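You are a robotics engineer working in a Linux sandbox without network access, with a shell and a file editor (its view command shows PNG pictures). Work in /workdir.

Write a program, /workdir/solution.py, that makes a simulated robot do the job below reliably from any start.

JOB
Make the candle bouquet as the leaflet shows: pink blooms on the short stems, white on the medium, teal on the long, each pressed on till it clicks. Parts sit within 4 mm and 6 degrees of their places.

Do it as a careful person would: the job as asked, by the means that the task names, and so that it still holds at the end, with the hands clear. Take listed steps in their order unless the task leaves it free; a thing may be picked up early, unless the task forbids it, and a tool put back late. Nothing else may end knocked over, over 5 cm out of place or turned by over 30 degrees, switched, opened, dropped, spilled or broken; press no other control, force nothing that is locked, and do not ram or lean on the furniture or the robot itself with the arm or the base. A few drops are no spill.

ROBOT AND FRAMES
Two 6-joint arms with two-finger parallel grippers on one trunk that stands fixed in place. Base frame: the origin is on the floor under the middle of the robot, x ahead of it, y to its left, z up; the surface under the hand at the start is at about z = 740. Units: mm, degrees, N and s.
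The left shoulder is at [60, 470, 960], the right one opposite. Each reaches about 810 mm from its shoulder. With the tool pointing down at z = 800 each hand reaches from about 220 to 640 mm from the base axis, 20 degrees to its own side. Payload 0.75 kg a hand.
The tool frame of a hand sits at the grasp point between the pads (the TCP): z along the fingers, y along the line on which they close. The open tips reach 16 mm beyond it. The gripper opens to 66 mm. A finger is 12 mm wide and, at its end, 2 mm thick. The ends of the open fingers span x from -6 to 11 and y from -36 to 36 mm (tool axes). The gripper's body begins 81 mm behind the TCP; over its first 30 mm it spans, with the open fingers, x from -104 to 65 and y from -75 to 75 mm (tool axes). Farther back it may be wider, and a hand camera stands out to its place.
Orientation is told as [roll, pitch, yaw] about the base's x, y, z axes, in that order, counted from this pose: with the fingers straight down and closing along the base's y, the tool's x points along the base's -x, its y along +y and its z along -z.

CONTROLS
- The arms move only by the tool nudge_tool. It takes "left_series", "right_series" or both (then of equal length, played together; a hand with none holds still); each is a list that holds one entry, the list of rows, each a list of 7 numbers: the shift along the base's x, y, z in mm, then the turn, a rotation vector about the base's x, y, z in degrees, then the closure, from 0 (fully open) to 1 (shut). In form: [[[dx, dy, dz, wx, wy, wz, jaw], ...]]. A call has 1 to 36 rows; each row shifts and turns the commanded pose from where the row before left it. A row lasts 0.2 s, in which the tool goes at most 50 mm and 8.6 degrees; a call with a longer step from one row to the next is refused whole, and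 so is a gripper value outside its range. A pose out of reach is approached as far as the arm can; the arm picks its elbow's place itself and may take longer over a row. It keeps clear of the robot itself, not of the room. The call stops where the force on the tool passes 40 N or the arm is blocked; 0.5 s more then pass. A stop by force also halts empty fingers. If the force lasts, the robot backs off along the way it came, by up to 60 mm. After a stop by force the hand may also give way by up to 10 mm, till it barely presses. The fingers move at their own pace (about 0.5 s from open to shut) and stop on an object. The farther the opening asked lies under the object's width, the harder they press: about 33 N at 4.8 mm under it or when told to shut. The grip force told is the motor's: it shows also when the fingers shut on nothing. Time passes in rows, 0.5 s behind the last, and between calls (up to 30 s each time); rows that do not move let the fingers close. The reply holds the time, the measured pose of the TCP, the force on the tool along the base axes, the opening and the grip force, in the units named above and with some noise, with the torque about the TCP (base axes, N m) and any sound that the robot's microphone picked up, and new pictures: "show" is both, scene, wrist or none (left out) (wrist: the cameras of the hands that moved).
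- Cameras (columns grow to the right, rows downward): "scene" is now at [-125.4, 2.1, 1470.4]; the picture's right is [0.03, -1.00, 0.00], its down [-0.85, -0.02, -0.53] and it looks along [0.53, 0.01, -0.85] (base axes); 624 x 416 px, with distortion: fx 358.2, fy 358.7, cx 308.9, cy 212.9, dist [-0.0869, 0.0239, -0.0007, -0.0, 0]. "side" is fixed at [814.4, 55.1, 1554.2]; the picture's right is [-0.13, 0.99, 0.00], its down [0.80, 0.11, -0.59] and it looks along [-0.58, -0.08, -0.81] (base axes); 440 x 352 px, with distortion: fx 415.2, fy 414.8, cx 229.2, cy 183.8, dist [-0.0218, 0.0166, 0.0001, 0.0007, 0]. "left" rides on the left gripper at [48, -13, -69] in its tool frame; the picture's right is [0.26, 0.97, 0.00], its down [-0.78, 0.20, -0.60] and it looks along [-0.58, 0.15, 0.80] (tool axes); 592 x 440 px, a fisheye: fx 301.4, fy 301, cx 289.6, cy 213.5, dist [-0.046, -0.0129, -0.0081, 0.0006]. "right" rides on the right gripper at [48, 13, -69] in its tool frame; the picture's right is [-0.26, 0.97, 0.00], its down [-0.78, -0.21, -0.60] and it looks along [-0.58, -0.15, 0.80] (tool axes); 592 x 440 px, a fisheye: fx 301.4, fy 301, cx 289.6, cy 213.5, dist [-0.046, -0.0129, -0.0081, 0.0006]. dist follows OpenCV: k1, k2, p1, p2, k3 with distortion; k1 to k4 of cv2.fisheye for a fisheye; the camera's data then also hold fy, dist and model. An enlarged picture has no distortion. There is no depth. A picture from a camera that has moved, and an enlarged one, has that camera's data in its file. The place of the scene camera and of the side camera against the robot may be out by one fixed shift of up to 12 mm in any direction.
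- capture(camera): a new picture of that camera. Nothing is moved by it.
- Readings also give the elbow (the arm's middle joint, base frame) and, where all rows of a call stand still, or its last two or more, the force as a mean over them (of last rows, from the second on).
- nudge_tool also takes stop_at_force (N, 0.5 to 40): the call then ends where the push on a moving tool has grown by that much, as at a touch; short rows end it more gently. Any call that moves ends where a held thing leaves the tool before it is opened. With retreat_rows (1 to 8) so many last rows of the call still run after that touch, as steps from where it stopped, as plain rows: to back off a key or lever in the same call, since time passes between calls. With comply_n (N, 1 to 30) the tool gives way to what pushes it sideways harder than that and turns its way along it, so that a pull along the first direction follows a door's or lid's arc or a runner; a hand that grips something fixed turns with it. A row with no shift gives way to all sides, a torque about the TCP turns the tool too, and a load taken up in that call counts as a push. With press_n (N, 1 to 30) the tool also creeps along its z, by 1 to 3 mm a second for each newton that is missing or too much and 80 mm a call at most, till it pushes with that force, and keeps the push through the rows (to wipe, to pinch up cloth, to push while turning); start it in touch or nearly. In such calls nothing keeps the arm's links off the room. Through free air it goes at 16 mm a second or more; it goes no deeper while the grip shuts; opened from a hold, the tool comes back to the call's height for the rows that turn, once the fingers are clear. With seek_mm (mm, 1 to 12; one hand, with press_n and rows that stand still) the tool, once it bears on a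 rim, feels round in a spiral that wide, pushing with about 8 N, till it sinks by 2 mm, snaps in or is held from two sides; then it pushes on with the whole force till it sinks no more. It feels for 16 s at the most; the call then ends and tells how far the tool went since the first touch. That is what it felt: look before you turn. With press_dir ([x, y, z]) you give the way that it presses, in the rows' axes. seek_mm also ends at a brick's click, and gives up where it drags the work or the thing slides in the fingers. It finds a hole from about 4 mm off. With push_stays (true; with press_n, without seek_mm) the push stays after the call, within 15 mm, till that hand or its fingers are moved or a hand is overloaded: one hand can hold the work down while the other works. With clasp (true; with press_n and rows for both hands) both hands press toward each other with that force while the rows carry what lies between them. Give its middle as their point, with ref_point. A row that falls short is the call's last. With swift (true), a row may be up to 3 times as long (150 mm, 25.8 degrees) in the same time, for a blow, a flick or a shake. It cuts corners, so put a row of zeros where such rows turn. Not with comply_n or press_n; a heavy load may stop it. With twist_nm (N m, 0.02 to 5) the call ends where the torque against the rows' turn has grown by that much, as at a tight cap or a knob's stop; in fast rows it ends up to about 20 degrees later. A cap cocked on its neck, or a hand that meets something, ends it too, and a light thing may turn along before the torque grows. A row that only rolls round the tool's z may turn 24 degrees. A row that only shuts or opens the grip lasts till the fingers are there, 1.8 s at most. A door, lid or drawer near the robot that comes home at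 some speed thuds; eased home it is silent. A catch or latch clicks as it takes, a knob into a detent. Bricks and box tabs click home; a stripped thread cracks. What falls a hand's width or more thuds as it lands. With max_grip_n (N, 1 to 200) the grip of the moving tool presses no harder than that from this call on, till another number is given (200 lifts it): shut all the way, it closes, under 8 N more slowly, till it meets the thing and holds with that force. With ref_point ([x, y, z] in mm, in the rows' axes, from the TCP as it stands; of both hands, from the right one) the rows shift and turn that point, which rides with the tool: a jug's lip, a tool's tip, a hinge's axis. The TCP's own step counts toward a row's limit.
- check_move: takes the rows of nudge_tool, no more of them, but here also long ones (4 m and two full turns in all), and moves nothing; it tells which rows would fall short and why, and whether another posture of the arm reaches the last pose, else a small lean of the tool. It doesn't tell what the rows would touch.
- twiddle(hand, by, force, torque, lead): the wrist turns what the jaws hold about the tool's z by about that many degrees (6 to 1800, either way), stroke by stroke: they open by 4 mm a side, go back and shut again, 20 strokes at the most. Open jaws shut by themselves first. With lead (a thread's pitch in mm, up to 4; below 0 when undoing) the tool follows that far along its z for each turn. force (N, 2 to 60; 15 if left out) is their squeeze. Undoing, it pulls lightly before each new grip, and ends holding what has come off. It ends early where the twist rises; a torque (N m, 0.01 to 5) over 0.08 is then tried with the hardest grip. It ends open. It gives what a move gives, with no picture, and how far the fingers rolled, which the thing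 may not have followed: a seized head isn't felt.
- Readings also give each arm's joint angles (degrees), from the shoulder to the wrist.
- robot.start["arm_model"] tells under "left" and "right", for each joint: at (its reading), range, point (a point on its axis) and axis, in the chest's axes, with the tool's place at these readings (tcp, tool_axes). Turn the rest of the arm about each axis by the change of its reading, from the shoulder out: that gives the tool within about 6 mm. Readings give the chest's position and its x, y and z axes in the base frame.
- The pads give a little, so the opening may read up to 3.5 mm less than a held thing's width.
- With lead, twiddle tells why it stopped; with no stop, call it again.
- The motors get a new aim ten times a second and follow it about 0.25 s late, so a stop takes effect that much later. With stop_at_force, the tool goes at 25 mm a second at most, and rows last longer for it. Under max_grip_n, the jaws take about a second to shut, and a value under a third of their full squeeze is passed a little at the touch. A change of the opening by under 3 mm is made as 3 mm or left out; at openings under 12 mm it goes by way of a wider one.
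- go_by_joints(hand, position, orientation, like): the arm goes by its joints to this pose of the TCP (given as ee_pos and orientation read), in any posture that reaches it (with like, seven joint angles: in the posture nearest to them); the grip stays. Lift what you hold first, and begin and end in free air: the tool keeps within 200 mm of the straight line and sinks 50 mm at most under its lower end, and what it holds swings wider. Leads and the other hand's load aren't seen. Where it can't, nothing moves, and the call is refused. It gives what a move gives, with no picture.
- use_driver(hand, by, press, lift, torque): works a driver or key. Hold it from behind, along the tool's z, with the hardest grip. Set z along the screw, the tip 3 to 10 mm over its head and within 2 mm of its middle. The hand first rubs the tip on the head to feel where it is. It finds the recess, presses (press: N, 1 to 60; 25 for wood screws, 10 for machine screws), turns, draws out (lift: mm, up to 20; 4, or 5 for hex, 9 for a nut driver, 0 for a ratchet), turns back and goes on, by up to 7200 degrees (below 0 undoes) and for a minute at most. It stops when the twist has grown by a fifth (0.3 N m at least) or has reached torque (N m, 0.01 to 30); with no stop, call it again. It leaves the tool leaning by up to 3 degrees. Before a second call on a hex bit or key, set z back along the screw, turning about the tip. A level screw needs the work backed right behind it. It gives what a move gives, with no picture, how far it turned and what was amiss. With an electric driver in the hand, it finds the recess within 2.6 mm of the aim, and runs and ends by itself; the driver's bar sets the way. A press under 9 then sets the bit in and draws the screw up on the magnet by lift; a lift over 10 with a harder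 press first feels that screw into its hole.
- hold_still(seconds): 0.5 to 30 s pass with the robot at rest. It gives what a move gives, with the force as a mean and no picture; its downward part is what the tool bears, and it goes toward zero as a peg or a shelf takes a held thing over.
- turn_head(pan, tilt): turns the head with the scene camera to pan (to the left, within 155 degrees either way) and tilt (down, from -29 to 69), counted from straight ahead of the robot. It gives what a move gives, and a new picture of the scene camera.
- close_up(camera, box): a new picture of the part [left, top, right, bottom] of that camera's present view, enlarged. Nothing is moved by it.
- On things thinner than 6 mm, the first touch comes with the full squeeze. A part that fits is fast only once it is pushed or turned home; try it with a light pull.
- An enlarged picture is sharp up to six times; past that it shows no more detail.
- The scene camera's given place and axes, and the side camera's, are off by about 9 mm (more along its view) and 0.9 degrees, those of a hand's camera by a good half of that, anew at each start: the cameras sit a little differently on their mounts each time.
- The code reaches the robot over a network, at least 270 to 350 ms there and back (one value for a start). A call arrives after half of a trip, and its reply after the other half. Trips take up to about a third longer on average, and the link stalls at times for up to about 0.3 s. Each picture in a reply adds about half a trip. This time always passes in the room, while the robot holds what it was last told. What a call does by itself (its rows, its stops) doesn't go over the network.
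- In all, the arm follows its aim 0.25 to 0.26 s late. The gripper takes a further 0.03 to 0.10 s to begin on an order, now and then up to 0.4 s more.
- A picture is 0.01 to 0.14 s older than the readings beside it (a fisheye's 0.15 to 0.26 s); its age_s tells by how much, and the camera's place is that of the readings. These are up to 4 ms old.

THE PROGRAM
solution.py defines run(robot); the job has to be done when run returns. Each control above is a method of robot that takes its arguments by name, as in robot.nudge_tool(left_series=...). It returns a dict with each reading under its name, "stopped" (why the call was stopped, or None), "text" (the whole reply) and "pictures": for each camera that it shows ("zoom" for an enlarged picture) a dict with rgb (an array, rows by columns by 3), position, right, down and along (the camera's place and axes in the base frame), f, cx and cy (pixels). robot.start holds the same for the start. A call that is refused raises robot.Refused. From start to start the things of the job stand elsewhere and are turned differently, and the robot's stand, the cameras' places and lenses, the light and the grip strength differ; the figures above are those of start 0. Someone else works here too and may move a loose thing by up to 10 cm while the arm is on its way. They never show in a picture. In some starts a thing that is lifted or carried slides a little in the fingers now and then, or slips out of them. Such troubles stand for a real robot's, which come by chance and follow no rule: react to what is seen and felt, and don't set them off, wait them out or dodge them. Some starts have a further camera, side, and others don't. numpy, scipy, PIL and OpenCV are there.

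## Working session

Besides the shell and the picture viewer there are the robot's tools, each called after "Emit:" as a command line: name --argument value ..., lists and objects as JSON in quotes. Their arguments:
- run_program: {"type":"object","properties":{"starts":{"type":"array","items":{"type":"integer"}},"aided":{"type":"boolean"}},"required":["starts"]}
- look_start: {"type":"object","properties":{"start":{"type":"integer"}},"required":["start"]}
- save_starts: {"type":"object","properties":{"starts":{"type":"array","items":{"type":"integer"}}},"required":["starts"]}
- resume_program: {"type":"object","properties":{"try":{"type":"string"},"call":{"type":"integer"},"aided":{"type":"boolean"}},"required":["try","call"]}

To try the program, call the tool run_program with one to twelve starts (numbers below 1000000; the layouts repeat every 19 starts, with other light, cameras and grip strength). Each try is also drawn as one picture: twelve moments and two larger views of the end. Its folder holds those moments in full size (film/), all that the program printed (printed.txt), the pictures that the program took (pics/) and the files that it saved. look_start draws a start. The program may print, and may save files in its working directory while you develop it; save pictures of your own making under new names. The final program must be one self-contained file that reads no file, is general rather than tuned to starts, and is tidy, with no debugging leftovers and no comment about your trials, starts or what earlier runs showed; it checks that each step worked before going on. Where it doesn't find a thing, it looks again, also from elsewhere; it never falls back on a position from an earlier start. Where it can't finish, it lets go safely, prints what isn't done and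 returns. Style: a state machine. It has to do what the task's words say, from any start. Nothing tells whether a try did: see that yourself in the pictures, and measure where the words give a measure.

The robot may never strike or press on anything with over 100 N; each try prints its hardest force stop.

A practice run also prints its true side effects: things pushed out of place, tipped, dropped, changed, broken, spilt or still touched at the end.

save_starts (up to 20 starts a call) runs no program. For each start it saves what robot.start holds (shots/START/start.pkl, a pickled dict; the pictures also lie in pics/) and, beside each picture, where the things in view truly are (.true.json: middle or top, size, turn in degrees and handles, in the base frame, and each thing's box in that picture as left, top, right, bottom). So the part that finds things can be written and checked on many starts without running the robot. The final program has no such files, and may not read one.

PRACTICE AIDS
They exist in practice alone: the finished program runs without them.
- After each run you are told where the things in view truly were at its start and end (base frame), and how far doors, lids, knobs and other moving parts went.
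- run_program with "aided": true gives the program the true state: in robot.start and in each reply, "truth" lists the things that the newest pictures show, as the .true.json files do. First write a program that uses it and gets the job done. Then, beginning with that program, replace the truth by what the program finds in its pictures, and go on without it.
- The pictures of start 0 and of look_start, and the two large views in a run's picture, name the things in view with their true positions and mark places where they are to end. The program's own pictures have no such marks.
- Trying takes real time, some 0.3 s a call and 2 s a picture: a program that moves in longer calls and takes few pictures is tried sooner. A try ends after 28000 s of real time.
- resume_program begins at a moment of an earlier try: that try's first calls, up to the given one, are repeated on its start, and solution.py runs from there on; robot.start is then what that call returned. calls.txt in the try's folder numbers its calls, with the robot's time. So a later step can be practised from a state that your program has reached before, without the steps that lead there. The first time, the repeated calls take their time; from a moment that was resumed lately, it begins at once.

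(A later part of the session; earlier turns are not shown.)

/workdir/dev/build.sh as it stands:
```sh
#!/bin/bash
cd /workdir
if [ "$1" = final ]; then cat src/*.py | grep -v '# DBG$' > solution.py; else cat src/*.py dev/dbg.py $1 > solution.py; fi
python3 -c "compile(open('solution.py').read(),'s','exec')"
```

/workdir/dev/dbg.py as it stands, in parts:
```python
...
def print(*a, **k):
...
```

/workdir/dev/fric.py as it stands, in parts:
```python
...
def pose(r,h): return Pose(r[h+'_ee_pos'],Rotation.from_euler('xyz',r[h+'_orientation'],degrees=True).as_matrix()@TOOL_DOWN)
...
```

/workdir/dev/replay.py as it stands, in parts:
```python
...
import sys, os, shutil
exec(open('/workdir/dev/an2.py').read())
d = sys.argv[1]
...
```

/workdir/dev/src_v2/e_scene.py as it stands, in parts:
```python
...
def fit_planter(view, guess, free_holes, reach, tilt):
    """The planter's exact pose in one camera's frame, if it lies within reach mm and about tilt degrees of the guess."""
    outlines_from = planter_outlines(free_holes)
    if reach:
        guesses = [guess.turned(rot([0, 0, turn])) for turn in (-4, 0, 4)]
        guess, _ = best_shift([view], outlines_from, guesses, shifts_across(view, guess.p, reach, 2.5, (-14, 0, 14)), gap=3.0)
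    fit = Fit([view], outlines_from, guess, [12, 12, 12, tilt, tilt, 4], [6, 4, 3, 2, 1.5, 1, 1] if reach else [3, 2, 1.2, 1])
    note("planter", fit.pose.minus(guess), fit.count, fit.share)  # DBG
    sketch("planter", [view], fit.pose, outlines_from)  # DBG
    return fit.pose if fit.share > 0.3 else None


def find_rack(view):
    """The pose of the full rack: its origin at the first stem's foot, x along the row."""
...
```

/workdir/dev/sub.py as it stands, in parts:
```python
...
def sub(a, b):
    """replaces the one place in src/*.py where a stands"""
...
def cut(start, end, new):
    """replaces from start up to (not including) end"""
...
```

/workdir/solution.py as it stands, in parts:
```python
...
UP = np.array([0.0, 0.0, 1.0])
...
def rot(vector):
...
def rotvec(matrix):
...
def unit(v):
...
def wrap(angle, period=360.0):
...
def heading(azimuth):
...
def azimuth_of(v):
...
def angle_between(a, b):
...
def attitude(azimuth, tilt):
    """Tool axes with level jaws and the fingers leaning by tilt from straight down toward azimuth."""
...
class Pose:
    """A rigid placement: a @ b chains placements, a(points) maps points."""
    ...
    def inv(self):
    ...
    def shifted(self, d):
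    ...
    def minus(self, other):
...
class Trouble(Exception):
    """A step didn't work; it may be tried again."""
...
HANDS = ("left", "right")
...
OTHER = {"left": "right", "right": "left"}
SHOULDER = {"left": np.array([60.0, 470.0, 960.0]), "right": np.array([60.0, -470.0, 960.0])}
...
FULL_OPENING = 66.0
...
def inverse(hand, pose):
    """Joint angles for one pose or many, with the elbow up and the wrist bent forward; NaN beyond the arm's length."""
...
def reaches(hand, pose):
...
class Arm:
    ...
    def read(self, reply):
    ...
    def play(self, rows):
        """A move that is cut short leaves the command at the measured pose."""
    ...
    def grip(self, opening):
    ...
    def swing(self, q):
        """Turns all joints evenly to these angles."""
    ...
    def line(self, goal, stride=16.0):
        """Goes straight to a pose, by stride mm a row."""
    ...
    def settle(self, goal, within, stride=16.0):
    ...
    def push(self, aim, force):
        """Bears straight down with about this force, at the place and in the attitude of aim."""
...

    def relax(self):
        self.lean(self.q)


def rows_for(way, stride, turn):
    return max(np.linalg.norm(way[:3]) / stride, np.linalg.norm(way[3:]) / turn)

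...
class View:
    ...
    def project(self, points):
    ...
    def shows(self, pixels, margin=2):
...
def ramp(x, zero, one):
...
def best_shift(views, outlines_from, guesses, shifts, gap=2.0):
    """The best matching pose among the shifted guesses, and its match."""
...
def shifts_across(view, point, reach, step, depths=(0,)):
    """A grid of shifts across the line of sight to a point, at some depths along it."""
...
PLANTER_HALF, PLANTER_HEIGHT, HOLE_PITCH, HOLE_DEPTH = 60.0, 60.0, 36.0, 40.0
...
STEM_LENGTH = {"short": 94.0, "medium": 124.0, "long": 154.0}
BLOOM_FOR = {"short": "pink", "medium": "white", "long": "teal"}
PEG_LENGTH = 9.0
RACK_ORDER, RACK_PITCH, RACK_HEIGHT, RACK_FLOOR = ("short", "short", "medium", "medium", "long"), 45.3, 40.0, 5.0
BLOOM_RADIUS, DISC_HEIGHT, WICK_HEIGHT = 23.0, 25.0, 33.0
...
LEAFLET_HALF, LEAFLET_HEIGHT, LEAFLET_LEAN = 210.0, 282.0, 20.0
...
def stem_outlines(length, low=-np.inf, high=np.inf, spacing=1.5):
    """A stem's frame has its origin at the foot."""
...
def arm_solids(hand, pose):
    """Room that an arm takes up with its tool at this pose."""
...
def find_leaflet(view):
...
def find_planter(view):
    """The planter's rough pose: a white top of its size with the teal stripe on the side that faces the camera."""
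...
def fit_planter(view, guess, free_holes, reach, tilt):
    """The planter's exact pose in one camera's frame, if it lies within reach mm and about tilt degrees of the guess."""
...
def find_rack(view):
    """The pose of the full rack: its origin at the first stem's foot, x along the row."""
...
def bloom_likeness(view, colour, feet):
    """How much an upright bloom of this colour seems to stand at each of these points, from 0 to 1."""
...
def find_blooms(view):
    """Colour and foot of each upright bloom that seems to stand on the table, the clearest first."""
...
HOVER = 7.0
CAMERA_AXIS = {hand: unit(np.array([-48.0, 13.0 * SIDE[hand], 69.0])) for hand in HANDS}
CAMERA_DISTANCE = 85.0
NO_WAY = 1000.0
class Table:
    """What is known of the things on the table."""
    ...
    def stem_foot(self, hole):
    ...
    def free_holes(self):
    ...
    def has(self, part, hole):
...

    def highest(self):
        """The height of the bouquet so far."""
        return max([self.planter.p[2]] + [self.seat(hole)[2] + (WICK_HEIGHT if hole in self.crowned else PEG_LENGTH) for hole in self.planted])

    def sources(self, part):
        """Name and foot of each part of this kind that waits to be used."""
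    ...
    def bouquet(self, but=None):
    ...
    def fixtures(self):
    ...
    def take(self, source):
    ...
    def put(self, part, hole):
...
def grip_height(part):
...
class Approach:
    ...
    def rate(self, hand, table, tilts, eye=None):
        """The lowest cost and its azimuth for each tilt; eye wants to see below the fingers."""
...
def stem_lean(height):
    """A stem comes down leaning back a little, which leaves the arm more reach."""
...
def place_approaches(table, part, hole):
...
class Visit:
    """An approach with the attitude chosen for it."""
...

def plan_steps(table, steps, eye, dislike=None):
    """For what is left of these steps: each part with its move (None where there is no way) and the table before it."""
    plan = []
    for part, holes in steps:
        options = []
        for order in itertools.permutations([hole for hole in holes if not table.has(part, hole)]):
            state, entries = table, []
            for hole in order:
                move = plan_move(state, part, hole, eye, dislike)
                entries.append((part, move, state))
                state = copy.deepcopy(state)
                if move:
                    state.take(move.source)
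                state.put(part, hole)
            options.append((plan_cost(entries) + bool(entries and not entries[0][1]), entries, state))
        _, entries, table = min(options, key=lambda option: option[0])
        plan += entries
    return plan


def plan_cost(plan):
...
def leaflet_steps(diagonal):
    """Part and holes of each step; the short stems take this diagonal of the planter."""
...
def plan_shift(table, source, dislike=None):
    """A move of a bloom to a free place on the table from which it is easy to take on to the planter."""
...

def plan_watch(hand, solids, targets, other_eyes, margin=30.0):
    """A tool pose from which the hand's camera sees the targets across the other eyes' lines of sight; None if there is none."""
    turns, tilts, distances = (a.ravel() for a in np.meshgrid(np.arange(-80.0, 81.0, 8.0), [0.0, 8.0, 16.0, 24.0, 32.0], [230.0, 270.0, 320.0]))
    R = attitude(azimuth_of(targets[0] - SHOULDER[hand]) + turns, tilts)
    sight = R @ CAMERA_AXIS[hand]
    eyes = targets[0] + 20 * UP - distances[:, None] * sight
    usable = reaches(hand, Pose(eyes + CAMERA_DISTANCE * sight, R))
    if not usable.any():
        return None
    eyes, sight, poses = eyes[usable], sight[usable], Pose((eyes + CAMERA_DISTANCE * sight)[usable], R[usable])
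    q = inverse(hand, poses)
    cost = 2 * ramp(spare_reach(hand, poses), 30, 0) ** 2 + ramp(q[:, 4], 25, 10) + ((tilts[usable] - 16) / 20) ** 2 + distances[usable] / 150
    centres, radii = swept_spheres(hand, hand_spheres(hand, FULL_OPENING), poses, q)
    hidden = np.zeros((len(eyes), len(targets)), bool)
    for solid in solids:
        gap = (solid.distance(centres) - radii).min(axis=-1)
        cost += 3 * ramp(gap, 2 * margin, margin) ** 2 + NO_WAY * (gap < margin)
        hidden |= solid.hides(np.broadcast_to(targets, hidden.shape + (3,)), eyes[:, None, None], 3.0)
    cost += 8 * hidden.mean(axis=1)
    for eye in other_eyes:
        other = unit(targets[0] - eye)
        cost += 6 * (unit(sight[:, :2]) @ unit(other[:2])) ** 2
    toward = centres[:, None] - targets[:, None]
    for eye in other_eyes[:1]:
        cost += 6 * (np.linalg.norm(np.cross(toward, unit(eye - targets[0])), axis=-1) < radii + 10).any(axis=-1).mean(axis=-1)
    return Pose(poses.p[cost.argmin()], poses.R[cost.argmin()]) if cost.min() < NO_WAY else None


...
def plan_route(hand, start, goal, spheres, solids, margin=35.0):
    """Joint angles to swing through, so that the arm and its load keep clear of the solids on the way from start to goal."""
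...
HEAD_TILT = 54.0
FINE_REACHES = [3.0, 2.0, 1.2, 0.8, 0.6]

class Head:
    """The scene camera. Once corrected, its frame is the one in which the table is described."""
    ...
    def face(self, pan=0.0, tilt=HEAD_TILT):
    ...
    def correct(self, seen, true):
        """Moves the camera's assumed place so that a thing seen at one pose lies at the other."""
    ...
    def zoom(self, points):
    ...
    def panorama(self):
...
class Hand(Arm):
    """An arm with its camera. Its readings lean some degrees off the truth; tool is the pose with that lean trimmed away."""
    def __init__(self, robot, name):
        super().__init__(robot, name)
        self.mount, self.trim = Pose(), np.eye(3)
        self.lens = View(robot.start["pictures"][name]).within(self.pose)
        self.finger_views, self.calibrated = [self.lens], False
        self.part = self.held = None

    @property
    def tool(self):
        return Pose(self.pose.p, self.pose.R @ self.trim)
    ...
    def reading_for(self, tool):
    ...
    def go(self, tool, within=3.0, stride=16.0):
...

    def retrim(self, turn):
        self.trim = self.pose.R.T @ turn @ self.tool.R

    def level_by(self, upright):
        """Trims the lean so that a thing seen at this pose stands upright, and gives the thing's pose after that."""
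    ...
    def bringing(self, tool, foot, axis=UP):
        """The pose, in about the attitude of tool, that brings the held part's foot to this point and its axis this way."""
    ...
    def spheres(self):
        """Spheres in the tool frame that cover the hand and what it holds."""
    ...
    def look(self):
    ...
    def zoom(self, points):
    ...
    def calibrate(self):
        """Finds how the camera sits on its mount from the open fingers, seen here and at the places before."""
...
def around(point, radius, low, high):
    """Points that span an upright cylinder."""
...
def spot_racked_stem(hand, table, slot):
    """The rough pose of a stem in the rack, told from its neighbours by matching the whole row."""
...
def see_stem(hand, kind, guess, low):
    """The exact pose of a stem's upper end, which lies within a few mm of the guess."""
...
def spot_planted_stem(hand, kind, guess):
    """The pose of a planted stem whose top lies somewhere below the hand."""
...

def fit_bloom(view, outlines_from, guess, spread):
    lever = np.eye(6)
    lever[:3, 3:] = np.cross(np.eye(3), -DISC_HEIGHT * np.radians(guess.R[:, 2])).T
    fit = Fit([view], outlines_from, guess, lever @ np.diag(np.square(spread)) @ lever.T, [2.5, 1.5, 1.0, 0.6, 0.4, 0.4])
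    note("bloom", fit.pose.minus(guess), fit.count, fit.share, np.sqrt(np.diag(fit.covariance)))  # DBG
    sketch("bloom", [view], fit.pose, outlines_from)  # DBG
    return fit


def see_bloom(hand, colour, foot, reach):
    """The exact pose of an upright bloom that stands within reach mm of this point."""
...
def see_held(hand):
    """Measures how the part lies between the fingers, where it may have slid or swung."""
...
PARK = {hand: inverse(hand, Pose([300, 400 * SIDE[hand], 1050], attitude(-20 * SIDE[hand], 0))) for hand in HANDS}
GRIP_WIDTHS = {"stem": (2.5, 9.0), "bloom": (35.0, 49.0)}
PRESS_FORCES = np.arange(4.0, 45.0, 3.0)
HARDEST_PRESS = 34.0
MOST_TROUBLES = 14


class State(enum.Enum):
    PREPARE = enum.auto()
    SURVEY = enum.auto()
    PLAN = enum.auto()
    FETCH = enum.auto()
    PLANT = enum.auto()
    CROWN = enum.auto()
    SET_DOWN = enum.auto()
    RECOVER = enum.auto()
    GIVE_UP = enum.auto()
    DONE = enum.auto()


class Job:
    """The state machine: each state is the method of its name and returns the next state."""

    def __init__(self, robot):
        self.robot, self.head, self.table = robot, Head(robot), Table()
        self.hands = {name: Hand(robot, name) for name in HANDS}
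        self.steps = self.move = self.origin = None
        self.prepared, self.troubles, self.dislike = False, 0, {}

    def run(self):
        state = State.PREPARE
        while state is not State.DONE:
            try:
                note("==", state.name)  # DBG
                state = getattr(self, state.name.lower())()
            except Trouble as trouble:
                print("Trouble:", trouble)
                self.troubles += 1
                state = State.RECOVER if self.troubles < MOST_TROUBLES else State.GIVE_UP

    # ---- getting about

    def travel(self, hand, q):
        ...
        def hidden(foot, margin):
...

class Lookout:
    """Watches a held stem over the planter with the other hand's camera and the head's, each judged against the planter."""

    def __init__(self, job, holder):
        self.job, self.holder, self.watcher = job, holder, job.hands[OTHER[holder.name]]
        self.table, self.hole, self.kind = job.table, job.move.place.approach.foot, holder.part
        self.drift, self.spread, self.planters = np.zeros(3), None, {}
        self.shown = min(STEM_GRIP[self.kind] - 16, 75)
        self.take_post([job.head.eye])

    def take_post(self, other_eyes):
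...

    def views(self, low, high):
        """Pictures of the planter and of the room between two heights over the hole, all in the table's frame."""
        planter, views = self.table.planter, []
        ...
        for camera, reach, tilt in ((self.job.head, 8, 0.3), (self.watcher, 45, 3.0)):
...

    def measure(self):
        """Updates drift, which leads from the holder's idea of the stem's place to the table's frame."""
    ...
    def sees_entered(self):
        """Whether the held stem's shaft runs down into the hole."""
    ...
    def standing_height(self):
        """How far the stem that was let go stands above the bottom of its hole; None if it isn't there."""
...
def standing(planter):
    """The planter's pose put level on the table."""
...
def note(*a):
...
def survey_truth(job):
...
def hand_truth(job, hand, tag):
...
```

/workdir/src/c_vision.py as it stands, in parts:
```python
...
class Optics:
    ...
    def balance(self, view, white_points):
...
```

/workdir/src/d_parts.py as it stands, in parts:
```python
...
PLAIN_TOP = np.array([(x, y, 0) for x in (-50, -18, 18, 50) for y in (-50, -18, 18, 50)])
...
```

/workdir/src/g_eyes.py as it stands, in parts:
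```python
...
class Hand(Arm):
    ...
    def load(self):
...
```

View /workdir/runs/013_start18/film.png

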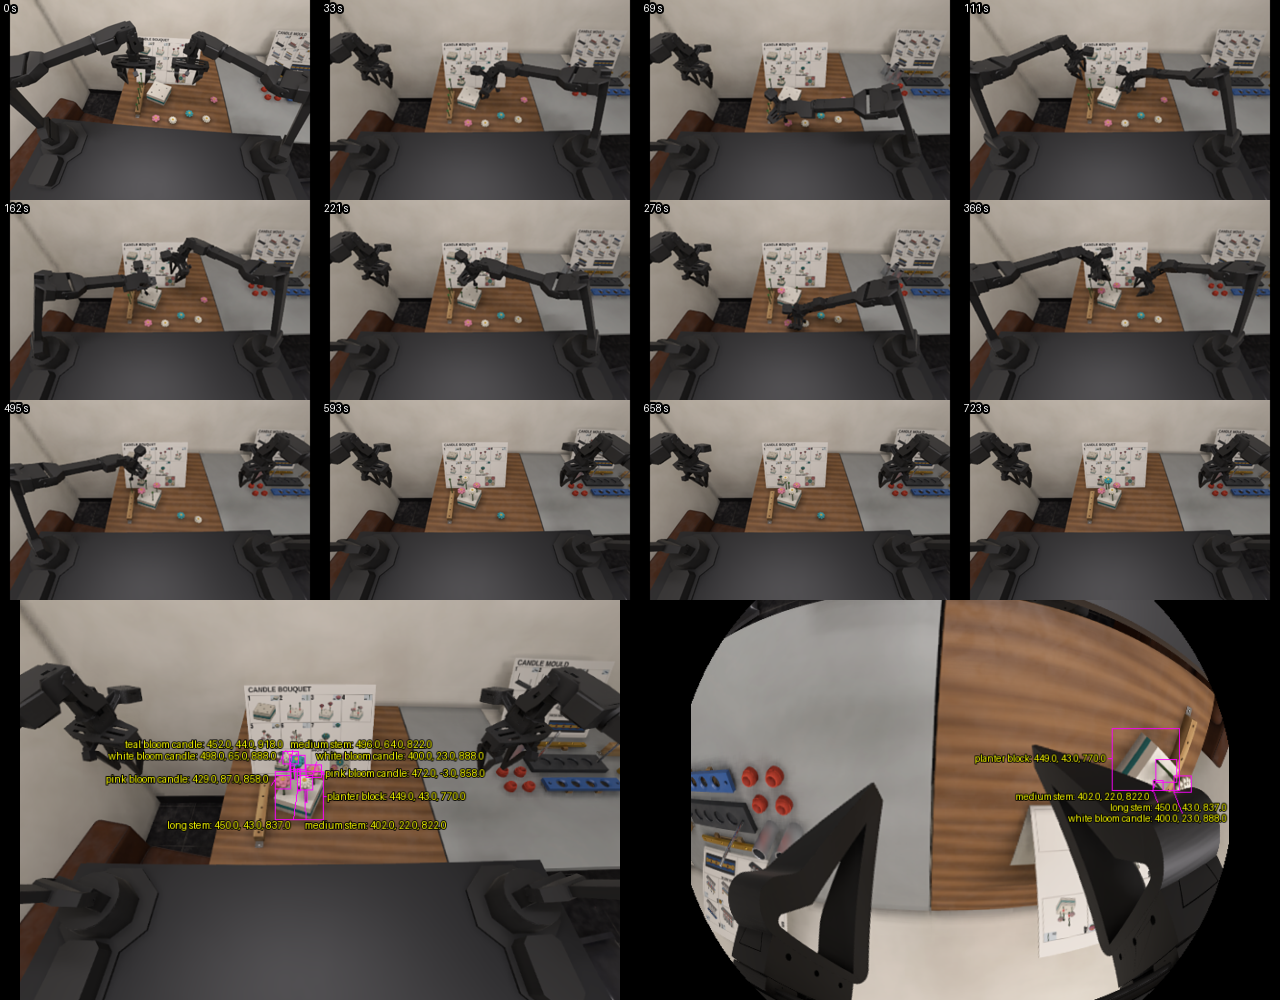

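```bash
cd /workdir && python3 - <<'EOF'
import json,glob
for s in range(19):
    T={}
    for f in glob.glob(f'shots/{s}/pics/*.true.json'):
        for t in json.load(open(f))['things']: T[t['name']]=t
    b=T['planter block']; l=[t for n,t in T.items() if n.startswith('bouquet')]
    print(s,b['centre'][:2],b['yaw'],l and l[0]['yaw'],end=' | ')
EOF
ls runs/00[2-4]*/pics | head -30
```

```text
0 [455.0, 44.0] 79.0 -91.0 | 1 [433.0, -36.0] -71.0 -74.0 | 2 [443.0, -61.0] 86.0 [] | 3 [452.0, 28.0] -105.0 -71.0 | 4 [401.0, 23.0] -176.0 [] | 5 [383.0, -50.0] 127.0 -96.0 | 6 [360.0, -80.0] -90.0 -90.0 | 7 [455.0, 58.0] 6.0 -86.0 | 8 [422.0, 13.0] 94.0 -72.0 | 9 [403.0, -5.0] -7.0 -98.0 | 10 [421.0, 66.0] -9.0 -82.0 | 11 [393.0, 165.0] -88.0 -85.0 | 12 [403.0, 30.0] -88.0 -85.0 | 13 [495.0, -103.0] 26.0 [] | 14 [312.0, -85.0] -46.0 -80.0 | 15 [548.0, -65.0] -24.0 [] | 16 [289.0, -103.0] 77.0 -100.0 | 17 [420.0, -9.0] 6.0 -80.0 | 18 [449.0, 43.0] 159.0 -89.0 | runs/002_start4/pics:
000_left.json
000_left.png
000_right.json
000_right.png
000_scene.json
000_scene.png
000_side.json
000_side.png
001_zoom.json
001_zoom.png
002_zoom.json
002_zoom.png
003_zoom.json
003_zoom.png
004_zoom.json
004_zoom.png
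005_zoom.json
005_zoom.png
006_zoom.json
006_zoom.png
007_zoom.json
007_zoom.png
008_zoom.json
008_zoom.png
009_zoom.json
009_zoom.png
010_zoom.json
010_zoom.png
011_zoom.json
```

```bash
cd /workdir && python3 - <<'EOF'
import sys; sys.path.insert(0,'/workdir/dev')
from sub import *
# ---- hand: exits
sub('''        self.part = self.held = None

''','''        self.part = self.held = None
        self.exits = []

''')
sub('''    def retrim(self, turn):''','''    def leave(self):
        """Goes out into free air through the poses that were noted for it, the last noted first."""
        while self.exits:
            self.line(self.exits.pop(), 10.0)

    def holds(self):
        least, most = GRIP_WIDTHS["stem" if self.part in STEM_LENGTH else "bloom"]
        return self.opening == 0 and least < self.width < most

    def retrim(self, turn):''')
sub('''FINE_REACHES =''','''GRIP_WIDTHS = {"stem": (2.5, 9.0), "bloom": (35.0, 49.0)}
FINE_REACHES =''')
# ---- table
sub('''    def highest(self):''','''    def spare(self, part):
        """How many parts of this kind are neither in the rack nor on the planter."""
        if part in STEM_LENGTH:
            return RACK_ORDER.count(part) - [*self.racked.values(), *self.planted.values()].count(part)
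        return [BLOOM_FOR[kind] for kind in RACK_ORDER].count(part) - [BLOOM_FOR[self.planted[hole]] for hole in self.crowned].count(part)

    def hides(self, point, eye, margin=0.0, but=None):
        """Whether the bouquet or a fixture stands in the line of sight."""
        return any(solid.hides(point, eye, margin) for solid in self.fixtures()[1:] + self.bouquet(but))

    def note_blooms(self, view):
        """Takes in the blooms that a picture shows on the table, and keeps those known in places that it doesn't show."""

        def unseen(foot, margin):
            return self.hides(foot + DISC_HEIGHT * UP, view.cam.p, margin) or not view.shows(view.project(foot + DISC_HEIGHT * UP), margin)

        def printed(foot):
            behind, aside, _ = self.leaflet.inv()(foot)
            return behind > -15 and abs(aside) < LEAFLET_HALF

        blooms = [(colour, foot) for colour, foot in find_blooms(view) if not unseen(foot, 0) and not (self.leaflet and printed(foot))]
        blooms += [(colour, foot) for colour, foot in self.loose.values()
                   if unseen(foot, 14) and all(np.linalg.norm(foot - other) > BLOOM_RADIUS for _, other in blooms)]
        self.loose = {index: (colour, foot) for index, (colour, foot) in enumerate(blooms)
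                      if [other for other, _ in blooms[:index]].count(colour) < self.spare(colour)}

    def highest(self):''')
sub('''def plan_steps(table''','''def plan_placing(table, move, eye):
    """A new way for the part in the hand to its hole, with the tilt at which it was taken; None if there is none."""
    best, best_cost = None, NO_WAY
    for rank, place in enumerate(place_approaches(table, move.part, move.hole)):
        (cost,), (azimuth,) = place.rate(move.hand, table, np.array([move.pick.tilt]), eye if move.part in STEM_LENGTH else None)
        if cost + rank < best_cost:
            best, best_cost = Visit(place, azimuth, move.pick.tilt), cost + rank
    return best


def plan_steps(table''')
sub('''def fit_bloom(view''','''def stem_stands(view, kind, foot):
    length = STEM_LENGTH[kind]
    shifts = shifts_across(view, foot + length * UP, 5, 1.0)
    return best_shift([view], stem_outlines(length, length - 40), [Pose(foot)], shifts, gap=1.2)[1] > 0.7


def fit_bloom(view''')
cut('GRIP_WIDTHS = {"stem": (2.5, 9.0), "bloom": (35.0, 49.0)}\nPRESS_FORCES','class Lookout:','''PRESS_FORCES = np.arange(4.0, 45.0, 3.0)
HARDEST_PRESS = 34.0
MOST_TROUBLES, MOST_SETBACKS = 24, 9


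class State(enum.Enum):
    PREPARE = enum.auto()
    SURVEY = enum.auto()
    SEARCH = enum.auto()
    PLAN = enum.auto()
    FETCH = enum.auto()
    PLANT = enum.auto()
    CROWN = enum.auto()
    SET_DOWN = enum.auto()
    PUT_BACK = enum.auto()
    INSPECT = enum.auto()
    RECOVER = enum.auto()
    GIVE_UP = enum.auto()
    DONE = enum.auto()


class Job:
    """The state machine: each state is the method of its name and returns the next state."""

    def __init__(self, robot):
        self.robot, self.head, self.table = robot, Head(robot), Table()
        self.hands = {name: Hand(robot, name) for name in HANDS}
        self.steps, self.move, self.origin = leaflet_steps([1, 3]), None, None
        self.prepared, self.troubles = False, 0
        self.setbacks, self.dislike, self.posts = 0, {}, []

    def run(self):
        state = State.PREPARE
        while state is not State.DONE:
            try:
                note("==", state.name)  # DBG
                state = getattr(self, state.name.lower())()
            except (Trouble, self.robot.Refused) as trouble:
                print("Trouble:", trouble)
                self.troubles, self.setbacks = self.troubles + 1, self.setbacks + 1
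                state = State.RECOVER if self.troubles < MOST_TROUBLES and self.setbacks < MOST_SETBACKS else State.GIVE_UP

    # ---- getting about

    def travel(self, hand, q):
        hand.leave()
        other = self.hands[OTHER[hand.name]]
        solids = self.table.solids() + arm_solids(other.name, other.pose)
        for stop in plan_route(hand.name, hand.q, q, hand.spheres(), solids):
            hand.swing(stop)

    def travel_to(self, hand, tool):
        goal = hand.reading_for(tool)
        self.travel(hand, inverse(hand.name, goal if reaches(hand.name, goal) else tool))

    def park(self):
        for hand in sorted(self.hands.values(), key=lambda hand: hand.part is not None):
            if np.abs(hand.q - PARK[hand.name]).max() > 4:
                self.travel(hand, PARK[hand.name])

    def carrier(self):
        return next((hand for hand in self.hands.values() if hand.part), None)

    def check_hold(self, hand):
        if not hand.holds():
            raise Trouble(f"the {hand.part} part has left the {hand.name} hand")

    def let_go(self, hand, opening, exits):
        hand.grip(opening)
        hand.part, hand.exits = None, exits[::-1]
        hand.leave()

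    def let_go_in_place(self, hand, visit):
        """Opens the fingers and leaves along the visit's last stations."""
        shift = hand.tool.p - visit.tool(2).p
        self.let_go(hand, visit.approach.opening, [Pose(visit.tool(station).p + shift, hand.pose.R) for station in (3, 4)])

    def step_done(self):
        self.table.put(self.move.part, self.move.hole)
        self.setbacks, self.dislike, self.posts = 0, {}, []
        return State.SURVEY

    # ---- looking

    def prepare(self):
        """Sets the cameras right: the head's by the planter's level top, the hands' by their fingers, and all to one another."""
        self.park()
        self.head.face(tilt=HEAD_TILT + 5 * np.sin(2 * self.setbacks))
        seen = self.find_planter_again()
        self.head.correct(seen, standing(seen))
        self.table.planter, self.table.rack = standing(seen), None
        self.head.optics.balance(self.head.view, self.table.planter(PLAIN_TOP))
        self.look_over_table()
        shift = np.mean([self.align(hand) for hand in self.hands.values()], axis=0)
        self.head.correct(Pose(), Pose(shift))
        self.table.planter, self.table.rack, self.table.loose = self.table.planter.shifted(shift), None, {}
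        self.prepared, self.setbacks, self.posts = True, 0, []
        return State.SURVEY

    def align(self, hand):
        """Sets a hand's camera right, and gives how far it sees the planter from where the head does."""
        planter = self.table.planter
        hand.grip(FULL_OPENING)
        self.take_post(hand, planter.p[None], self.table.solids(), [], margin=55.0)
        hand.calibrate()
        view = hand.zoom(around(planter.p, 120, -60, 10))
        seen = fit_planter(view, planter, self.table.free_holes(), 60, 3.0)
        if seen is None or not hand.calibrated:
            raise Trouble(f"the {hand.name} hand's camera doesn't show its fingers and the planter clearly")
        hand.optics.balance(view, seen(PLAIN_TOP))
        offset = (hand.level_by(seen).p - planter.p) * [1, 1, 0]
        note("offset", hand.name, seen.p - planter.p, offset, rotvec(hand.trim), hand.optics.gains)  # DBG
        self.park()
        return offset

    def take_post(self, hand, targets, solids, other_eyes, margin=30.0):
        """Brings a hand's camera to where it sees the targets; after a setback, to another place than before."""
        tried = [eye for name, eye in self.posts[-4:] if name == hand.name and self.setbacks]
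        post = plan_watch(hand.name, solids, targets, other_eyes, tried, margin)
        if post is None:
            raise Trouble(f"the {hand.name} hand finds no place to look from")
        self.posts.append((hand.name, post(-CAMERA_DISTANCE * CAMERA_AXIS[hand.name])))
        self.travel_to(hand, post)

    def find_planter_again(self):
        """The planter as the head sees it: where it was before, else wherever it stands now."""
        table = self.table
        for search in (False, True):
            guess = find_planter(self.head.panorama()) if search else table.planter
            seen = guess and fit_planter(self.head.zoom(around(guess.p, 100, -60, 10)), guess, table.free_holes(), 14, 1.0)
            if seen:
                turn = azimuth_of(seen.R[:, 0]) - azimuth_of((table.planter or seen).R[:, 0])
                return seen @ Pose(R=rot([0, 0, wrap(turn, 90) - turn]))
        raise Trouble("the planter isn't seen")

    def look_over_table(self):
        table, view = self.table, self.head.panorama()
        table.leaflet = find_leaflet(view) or table.leaflet
        table.rack = table.rack or find_rack(view)
        if table.rack is None:
            raise Trouble("the rack of stems isn't seen")
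        table.note_blooms(view)
        survey_truth(self)  # DBG

    def find_stray_stems(self):
        """A stem that is out of the hand and unaccounted for may stand in the rack or in its hole."""
        table = self.table

        def stands(kind, foot):
            lacking = table.spare(kind) - any(hand.part == kind for hand in self.hands.values())
            return lacking > 0 and stem_stands(self.head.zoom(around(foot, 30, 30, STEM_LENGTH[kind])), kind, foot)

        for kind, holes in self.steps[::2]:
            for hole in holes:
                if hole not in table.planted and stands(kind, table.stem_foot(hole)):
                    table.put(kind, hole)
        for slot, kind in enumerate(RACK_ORDER):
            if slot not in table.racked and stands(kind, table.slot(slot)):
                table.racked[slot] = kind

    def survey(self):
        self.park()
        self.table.planter = standing(self.find_planter_again())
        self.look_over_table()
        self.find_stray_stems()
        return State.PLAN

    def search(self):
        """Looks with the hands at the part of the table that the bouquet hides from the head."""
        table, known = self.table, len(self.table.loose)
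        behind = table.planter.p + 110 * unit((table.planter.p - self.head.eye) * [1, 1, 0]) + (DISC_HEIGHT - PLANTER_HEIGHT) * UP
        for hand in sorted(self.hands.values(), key=lambda hand: np.linalg.norm(behind - SHOULDER[hand.name]))[::(-1) ** self.setbacks]:
            hand.grip(FULL_OPENING)
            self.take_post(hand, behind[None], table.solids(), [], margin=45.0)
            table.note_blooms(hand.look())
            self.park()
            table.note_blooms(self.head.panorama())
            if len(table.loose) > known:
                return State.PLAN
        raise Trouble("a part that is needed isn't seen anywhere")

    def inspect(self):
        """Looks whether each bloom that the head can see still sits on its stem."""
        table = self.table
        view = self.head.zoom(around(table.planter.p, 80, 40, 140))
        for hole in sorted(table.crowned):
            seat, colour = table.seat(hole), BLOOM_FOR[table.planted[hole]]
            likeness = bloom_likeness(view, colour, seat + shifts_across(view, seat, 7, 1.0)).max()
            note("inspect", hole, colour, likeness)  # DBG
            if likeness < 0.1 and not table.hides(seat + DISC_HEIGHT * UP, self.head.eye, 8.0, ("hole", hole)):
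                table.crowned.remove(hole)
                raise Trouble(f"a {colour} bloom isn't on its stem")
        print("The bouquet is finished.")
        return State.DONE

    # ---- choosing

    def plan(self):
        table, eye = self.table, self.head.eye
        if self.carrier():
            return self.plan_again()
        if not table.planted:
            self.steps = min((leaflet_steps(diagonal) for diagonal in ([1, 3], [2, 4])), key=lambda steps: plan_cost(plan_steps(table, steps, eye)))
        plan = plan_steps(table, self.steps, eye, self.dislike)
        if not plan:
            return State.INSPECT
        part, move, _ = plan[0]
        if not table.sources(part):
            return State.SEARCH
        self.move = self.needed_shift(plan) or move
        if self.move is None:
            raise Trouble(f"no way is found to bring a {part} part to its place")
        note("move", self.move.part, self.move.hand, self.move.source, self.move.hole, self.move.pick.tilt, self.move.pick.azimuth, self.move.place.azimuth, self.move.cost)  # DBG
        return State.FETCH

    def needed_shift(self, plan):
        """A move that gets a bloom out now from where it would be hard to reach when its turn comes."""
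        for part, move, table in plan:
            cost = move.cost - self.dislike.get((move.hand, move.pick.tilt), 0) if move else NO_WAY
            if part not in STEM_LENGTH and cost > 7:
                for source in [move.source] if move else table.sources(part):
                    shift = plan_shift(self.table, source, self.dislike)
                    if shift and shift.cost + 2 < cost:
                        return shift
        return None

    def plan_again(self):
        """Goes on with the part in the hand; it is put back if it can't get to its place or keeps failing to."""
        move = self.move
        place = move.place if move.hole is None else plan_placing(self.table, move, self.head.eye)
        if place is None or self.setbacks % 3 == 0:
            return State.PUT_BACK
        move.place = place
        return self.placing_state()

    def placing_state(self):
        return State.PLANT if self.move.part in STEM_LENGTH else State.SET_DOWN if self.move.hole is None else State.CROWN

    # ---- handling

    def fetch(self):
        move, hand = self.move, self.hands[self.move.hand]
        part, visit, stem = move.part, move.pick, move.part in STEM_LENGTH
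        hand.grip(visit.approach.opening)
        self.travel_to(hand, visit.tool(0))
        seen = spot_racked_stem(hand, self.table, move.source[1]) if stem else see_bloom(hand, part, visit.approach.foot, 36)
        if seen is None or (not stem and np.linalg.norm((seen.p - visit.approach.foot)[:2]) > 22 + 10 * self.setbacks):
            raise Trouble(f"the {part} part isn't where it was seen")
        for station, enough in ((1, 0.0), (2, 2.0), (2, 2.0), (2, 2.5), (2, 4.0)):
            seen = hand.level_by(seen) if stem else seen
            goal = visit.tool(station, seen.p)
            note("station", station, "seen", seen.p, "planned", visit.approach.foot, "miss", goal.minus(hand.tool), "trim", rotvec(hand.trim))  # DBG
            if np.linalg.norm(goal.p - hand.tool.p) < enough:
                break
            hand.exits = (hand.exits + [hand.pose])[:2]
            hand.go(goal, within=2.5 if station == 1 else 1.5, stride=16.0 if station == 1 else 6.0)
            seen = see_stem(hand, part, seen, max(RACK_HEIGHT, STEM_LENGTH[part] - 85)) if stem else see_bloom(hand, part, seen.p, 8)
            if seen is None:
                raise Trouble(f"the {part} part isn't seen ahead of the fingers")
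        else:
            raise Trouble(f"the fingers don't come to rest round the {part} part")
        hand.grip(0.0)
        held = hand.tool.inv() @ seen
        hand.part, hand.held = part, held.shifted([0, -held([0, 0, grip_height(part)])[1], 0])
        note("width", hand.width)  # DBG
        if not hand.holds():
            self.let_go(hand, visit.approach.opening, hand.exits[::-1])
            raise Trouble(f"the fingers don't close on the {part} part")
        self.origin = hand.pose @ hand.held
        self.table.take(move.source)
        hand.exits = [hand.pose.shifted(visit.approach.stations[3, 1] * UP)]
        hand.leave()
        self.check_hold(hand)
        return self.placing_state()

    def plant(self):
        move, hand = self.move, self.hands[self.move.hand]
        visit, hole = move.place, move.place.approach.foot
        entry, depth = visit.approach.stations[0, 1], -visit.approach.stations[2, 1]

        def at(height, drift):
            lean = stem_lean(height)
            tool = Pose(R=attitude(visit.azimuth, visit.tilt + lean))
            return hand.bringing(tool, hole + height * UP - drift, rot(-lean * heading(visit.azimuth + 90)) @ UP)

        self.travel_to(hand, at(entry, 0))
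        self.check_hold(hand)
        see_held(hand)
        lookout = Lookout(self, hand)
        for height in [h for h in (70.0, 28.0) if h < entry - 25] + [HOVER] * 7:
            lookout.measure()
            miss = hand.load.p + lookout.drift - hole - height * UP
            note("miss", height, miss, angle_between(hand.load.R[:, 2], UP))  # DBG
            if np.linalg.norm(miss[:2]) < 1.3 and abs(miss[2]) < 3 and angle_between(hand.load.R[:, 2], UP) < 1.5:
                break
            hand.exits = [hand.reading_for(at(entry, lookout.drift))]
            hand.go(at(height, lookout.drift), within=2.5 if height > HOVER else 1.0, stride=10.0)
        if np.linalg.norm(miss[:2]) > 2.5:
            raise Trouble("the stem doesn't come to rest over its hole")
        hand.exits.append(hand.pose)
        for height in (-10.0, -depth):
            for _ in range(3):
                hand.line(hand.reading_for(at(height, lookout.drift)), 3.0)
                miss = hand.load.p + lookout.drift - hole - height * UP
                note("sink", height, miss, hand.force)  # DBG
                if miss[2] < 3:
                    break
            if miss[2] > 5 or (height > -depth and not lookout.sees_entered()):
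                raise Trouble("the stem doesn't go into its hole")
        self.let_go_in_place(hand, visit)
        height = lookout.standing_height()
        note("standing", height)  # DBG
        if height is None or height > 3:
            raise Trouble("the stem isn't seen standing on the bottom of its hole")
        return self.step_done()

    def crown(self):
        move, table, hand = self.move, self.table, self.hands[self.move.hand]
        visit, kind = move.place, table.planted[move.hole]
        seat_height = STEM_LENGTH[kind] - PEG_LENGTH
        stem = None
        for back in visit.tilt - 30 + np.array([0, 18, -18]):
            self.travel_to(hand, visit.tool(0, visit.approach.foot - back * heading(visit.azimuth)))
            self.check_hold(hand)
            stem = spot_planted_stem(hand, kind, Pose(table.stem_foot(move.hole)))
            if stem:
                break
        if not see_held(hand):
            raise Trouble("the bloom isn't seen well between the fingers")
        hand.exits = [hand.pose]
        for gap, enough in ((26, 0.0), (14, 1.2), (14, 1.2), (14, 1.2), (14, 1.5), (14, 2.0), (14, 2.5)):
            if stem is None:
                raise Trouble("the stem's top isn't seen")
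            stem = hand.level_by(stem)
            goal = hand.bringing(visit.tool(1), stem([0, 0, seat_height]) + (PEG_LENGTH + gap) * UP)
            miss = goal.minus(hand.tool)
            note("miss", gap, miss, "trim", rotvec(hand.trim))  # DBG
            if np.linalg.norm(miss[:2]) < enough and abs(miss[2]) < 3 and np.linalg.norm(miss[3:]) < 2:
                break
            hand.go(goal, within=1.2, stride=10.0)
            stem = see_stem(hand, kind, stem, seat_height - 45)
        else:
            raise Trouble("the bloom doesn't come to rest over its stem")
        hand.exits.append(hand.pose)
        seat = stem([0, 0, seat_height])
        aim = hand.reading_for(hand.bringing(visit.tool(1), seat))
        hand_truth(self, hand, "above")  # DBG
        hand.line(aim.shifted(2 * UP), 3.0)
        self.press(hand, aim)
        self.let_go_in_place(hand, visit)
        seen = see_bloom(hand, move.part, seat, 10)
        note("seated", seen and seen.p - seat)  # DBG
        if seen is None:
            raise Trouble("the bloom isn't seen on its stem")
        return self.step_done()

    def press(self, hand, aim):
        """Presses the held bloom home, harder and harder, till it clicks."""
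        hand.sounds = ""
        note("engaged", hand.pose.minus(aim), hand.force)  # DBG
        for force in PRESS_FORCES:
            hand.push(aim, force)
            note("press", force, hand.pose.minus(aim), hand.force, hand.sounds)  # DBG
            blocked = force > 8 and hand.pose.p[2] - aim.p[2] > 6
            if hand.heard_click() or blocked or np.linalg.norm(hand.force) > HARDEST_PRESS:
                break
        hand.relax()
        if not hand.heard_click():
            raise Trouble("the bloom doesn't click home")

    def set_down(self):
        hand, visit = self.hands[self.move.hand], self.move.place
        self.travel_to(hand, visit.tool(0))
        self.check_hold(hand)
        hand.exits = [hand.pose]
        hand.go(hand.bringing(visit.tool(1), visit.approach.foot * [1, 1, 0] + (self.origin.p[2] + 14) * UP))
        self.lower_onto_table(hand)
        self.let_go_in_place(hand, visit)
        return State.SURVEY

    def lower_onto_table(self, hand):
        """Goes down in small steps till the hand no longer follows."""
        lag, start = 0.0, hand.pose
        for _ in range(16):
            goal = Pose([*start.p[:2], hand.pose.p[2] - 3], start.R)
            hand.line(goal)
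            lag = 0.6 * lag + max(hand.pose.p[2] - goal.p[2], 0)
            note("lower", hand.pose.p, lag, hand.force)  # DBG
            if lag > 4.5:
                break

    def put_back(self):
        """Returns the part in the hand to where it was taken from."""
        hand, visit = self.carrier(), self.move.pick
        see_held(hand)
        home = self.origin @ hand.held.inv()
        self.travel(hand, inverse(hand.name, home.shifted(visit.approach.stations[3, 1] * UP)))
        hand.exits = [hand.pose]
        hand.settle(home.shifted((RACK_HEIGHT + 2 if hand.part in STEM_LENGTH else 10) * UP), 1.2, 10.0)
        hand.settle(home.shifted(UP), 2.0, 3.0)
        self.let_go(hand, visit.approach.opening, [home.shifted(visit.tool(station).p - visit.tool(2).p) for station in (1, 0)])
        return State.SURVEY

    # ---- trouble

    def recover(self):
        """Backs out, takes note of a part that is lost, and makes the way that failed less likely to be chosen again."""
        for hand in self.hands.values():
            hand.play([np.zeros(6)])
            if hand.part and not hand.holds():
                hand.part = None
            hand.leave()
        if self.move and self.setbacks > 1:
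            key = (self.move.hand, self.move.pick.tilt)
            self.dislike[key] = self.dislike.get(key, 0) + 3
        return State.SURVEY if self.prepared else State.PREPARE

    def give_up(self):
        for action in (self.recover, self.put_back, self.put_back, self.park):
            try:
                if action != self.put_back or self.carrier():
                    action()
            except (Trouble, self.robot.Refused) as trouble:
                print("Trouble:", trouble)
        left = [f"{part} {'stem' if part in STEM_LENGTH else 'bloom'}" for part, holes in self.steps for hole in holes if not self.table.has(part, hole)]
        print("Not done:", ", ".join(left) or "the last check")
        return State.DONE


''')
cut('''        self.take_post([job.head.eye])
''','''    def views(self, low, high):''','''        visit = job.move.place
        solids = self.table.solids() + [solid for station in (0, 2, 4) for solid in arm_solids(holder.name, visit.tool(station))]
        self.watcher.grip(FULL_OPENING)
        job.take_post(self.watcher, self.hole + np.outer([8, 20, 35, 50], UP), solids, [job.head.eye])

''')
sub('def plan_watch(hand, solids, targets, other_eyes, margin=30.0):','def plan_watch(hand, solids, targets, other_eyes, tried, margin):')
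sub('''    cost += 8 * hidden.mean(axis=1)
''','''    cost += 8 * hidden.mean(axis=1)
    for eye in tried:
        cost += 5 * ramp(np.linalg.norm(eyes - eye, axis=1), 90, 0)
''')
sub('''    def relax(self):
        self.lean(self.q)
''','''    def relax(self):
        self.lean(self.q)

    def heard_click(self):
        return "snap" in self.sounds or "click" in self.sounds
''')
s=open('dev/plantest.py').read().replace("[eye])","[eye],[],30)"); open('dev/plantest.py','w').write(s)
EOF
dev/build.sh; python3 -m pyflakes solution.py 2>&1 | head; python3 dev/replay.py runs/013_start2 2>&1 | tail -30 | cut -c1-200
```

```text
python3.13: No module named pyflakes
[113 197s] stem [ 0.57  0.41  0.    0.22 -0.56 -0.  ] 74 0.93 [0.24 0.29 0.5  0.56 0.46 1.  ]
[114 201s] sink -34.0 [-0.19 -0.1   0.27] [-0.8  0.1  2.6]
[118 206s] planter [-0.11  0.03  0.18 -0.03  0.01  0.01] 192 0.98
[119 206s] planter [ 0.07 -0.05 -0.02 -0.01 -0.01 -0.03] 116 0.83
[119 206s] stem [-0.04 -0.6   0.11 -0.23 -0.21  0.  ] 185 0.91 [0.3  0.32 0.11 0.24 0.22 1.  ]
[119 206s] standing 0.11
[119 206s] == SURVEY
[122 217s] planter [-0.06  0.01  0.2   0.05  0.02  0.01] 187 0.99
[124 217s] survey planter [444.97 -52.57] 86.7 rack [363.8 170. ] 0 leaflet (array([646.,  -9.]), -6) [('p', 464, -264), ('t', 316, -198), ('w', 578, -54), ('w', 400, 58), ('p', 560, 20)]
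[125 217s]    errors [('pl', [2, 8]), ('lo', [3, 11]), ('pi', [4, 8]), ('te', [3, 8]), ('wh', [2, 9]), ('wh', [0, 9]), ('pi', [2, 10])]
[125 217s] == PLAN
[125 217s] move pink right ('loose', 0) 2 40.0 -7.98 17.87 0.95
[125 217s] == FETCH
[128 231s] bloom [-6.13  1.94  5.1   1.05  0.89 -0.  ] 72 0.96 [0.76 0.36 0.5  0.7  0.67 1.  ]
[128 231s] station 1 seen [ 452.45 -265.72  739.12] planned [ 464. -264.  740.] miss [ 12.55  -0.02 -40.28   0.99  -0.29  -0.36] trim [-0.6   0.87  0.18]
[130 233s] bloom [ 0.59  0.49 -0.63  1.67  1.33  0.  ] 71 0.96 [0.57 0.29 0.23 0.48 0.46 1.  ]
[130 233s] station 2 seen [ 452.36 -268.3   738.91] planned [ 464. -264.  740.] miss [  3.26  -4.5  -18.89   0.13   0.12   0.25] trim [-0.6   0.87  0.18]
[133 237s] bloom [0.24 0.33 0.02 1.21 1.3  0.  ] 72 0.97 [0.59 0.27 0.15 0.44 0.41 1.  ]
[133 237s] station 2 seen [ 452.19 -269.48  739.17] planned [ 464. -264.  740.] miss [ 1.49 -1.78 -1.73 -0.05 -0.06  0.02] trim [-0.6   0.87  0.18]
Trouble: the pink part isn't seen ahead of the fingers
[138 245s] == RECOVER
[142 246s] == SURVEY
[139 246s] planter [0. 0. 0. 0. 0. 0.] 0 0.0
Trouble: the planter isn't seen
[145 246s] == RECOVER
[147 257s] == SURVEY
[149 259s] planter [ 0.34 -2.62 -1.01  0.6  -0.57  3.5 ] 17 0.89
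[162 259s] survey planter [438.   -50.91] 86.2 rack [363.8 170. ] 0 leaflet (array([646.,  -9.]), -6) [('w', 400, 56), ('p', 590, -22), ('t', 316, -198), ('p', 558, 20)]
cpu 39 calls 163 time 258.6
diverged at 163 capture
```

```bash
cd /workdir && python3 - <<'EOF'
import sys; sys.path.insert(0,'/workdir/dev')
from sub import *
sub('return fit.pose if fit.share > 0.3 else None\n\n\ndef find_rack','return fit.pose if fit.share > 0.3 and fit.count >= 40 else None\n\n\ndef find_rack')
EOF
dev/build.sh
cat > dev/sumry.py <<'EOF'
"""sumry.py RUNPREFIX: one block per try: troubles, presses, misses"""
import sys,glob,re,numpy as np
for d in sorted(glob.glob(f'/workdir/runs/{sys.argv[1]}_start*'),key=lambda d:int(d.split('start')[1])):
    try: L=open(d+'/notes.txt').read().splitlines()
    except FileNotFoundError: print(d,'no notes'); continue
    moves=[l.split()[3][0]+l.split()[4][0].upper() for l in L if '] move ' in l]
    snaps=[re.search(r'press ([\d.]+)',l)[1][:-2] for l in L if '] press' in l and 'snap' in l]
    print(d.split('/')[-1],' '.join(moves),'| snaps',','.join(snaps),'|',L[-2].split('] ')[-1][:90],'|',L[-1].split('] ')[-1])
    for l in L:
        if 'Trouble' in l or 'Error' in l or ('reply' in l and not l.endswith('None snap')): print('     ',l[:170])
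EOF
```

```text
(no output)
```

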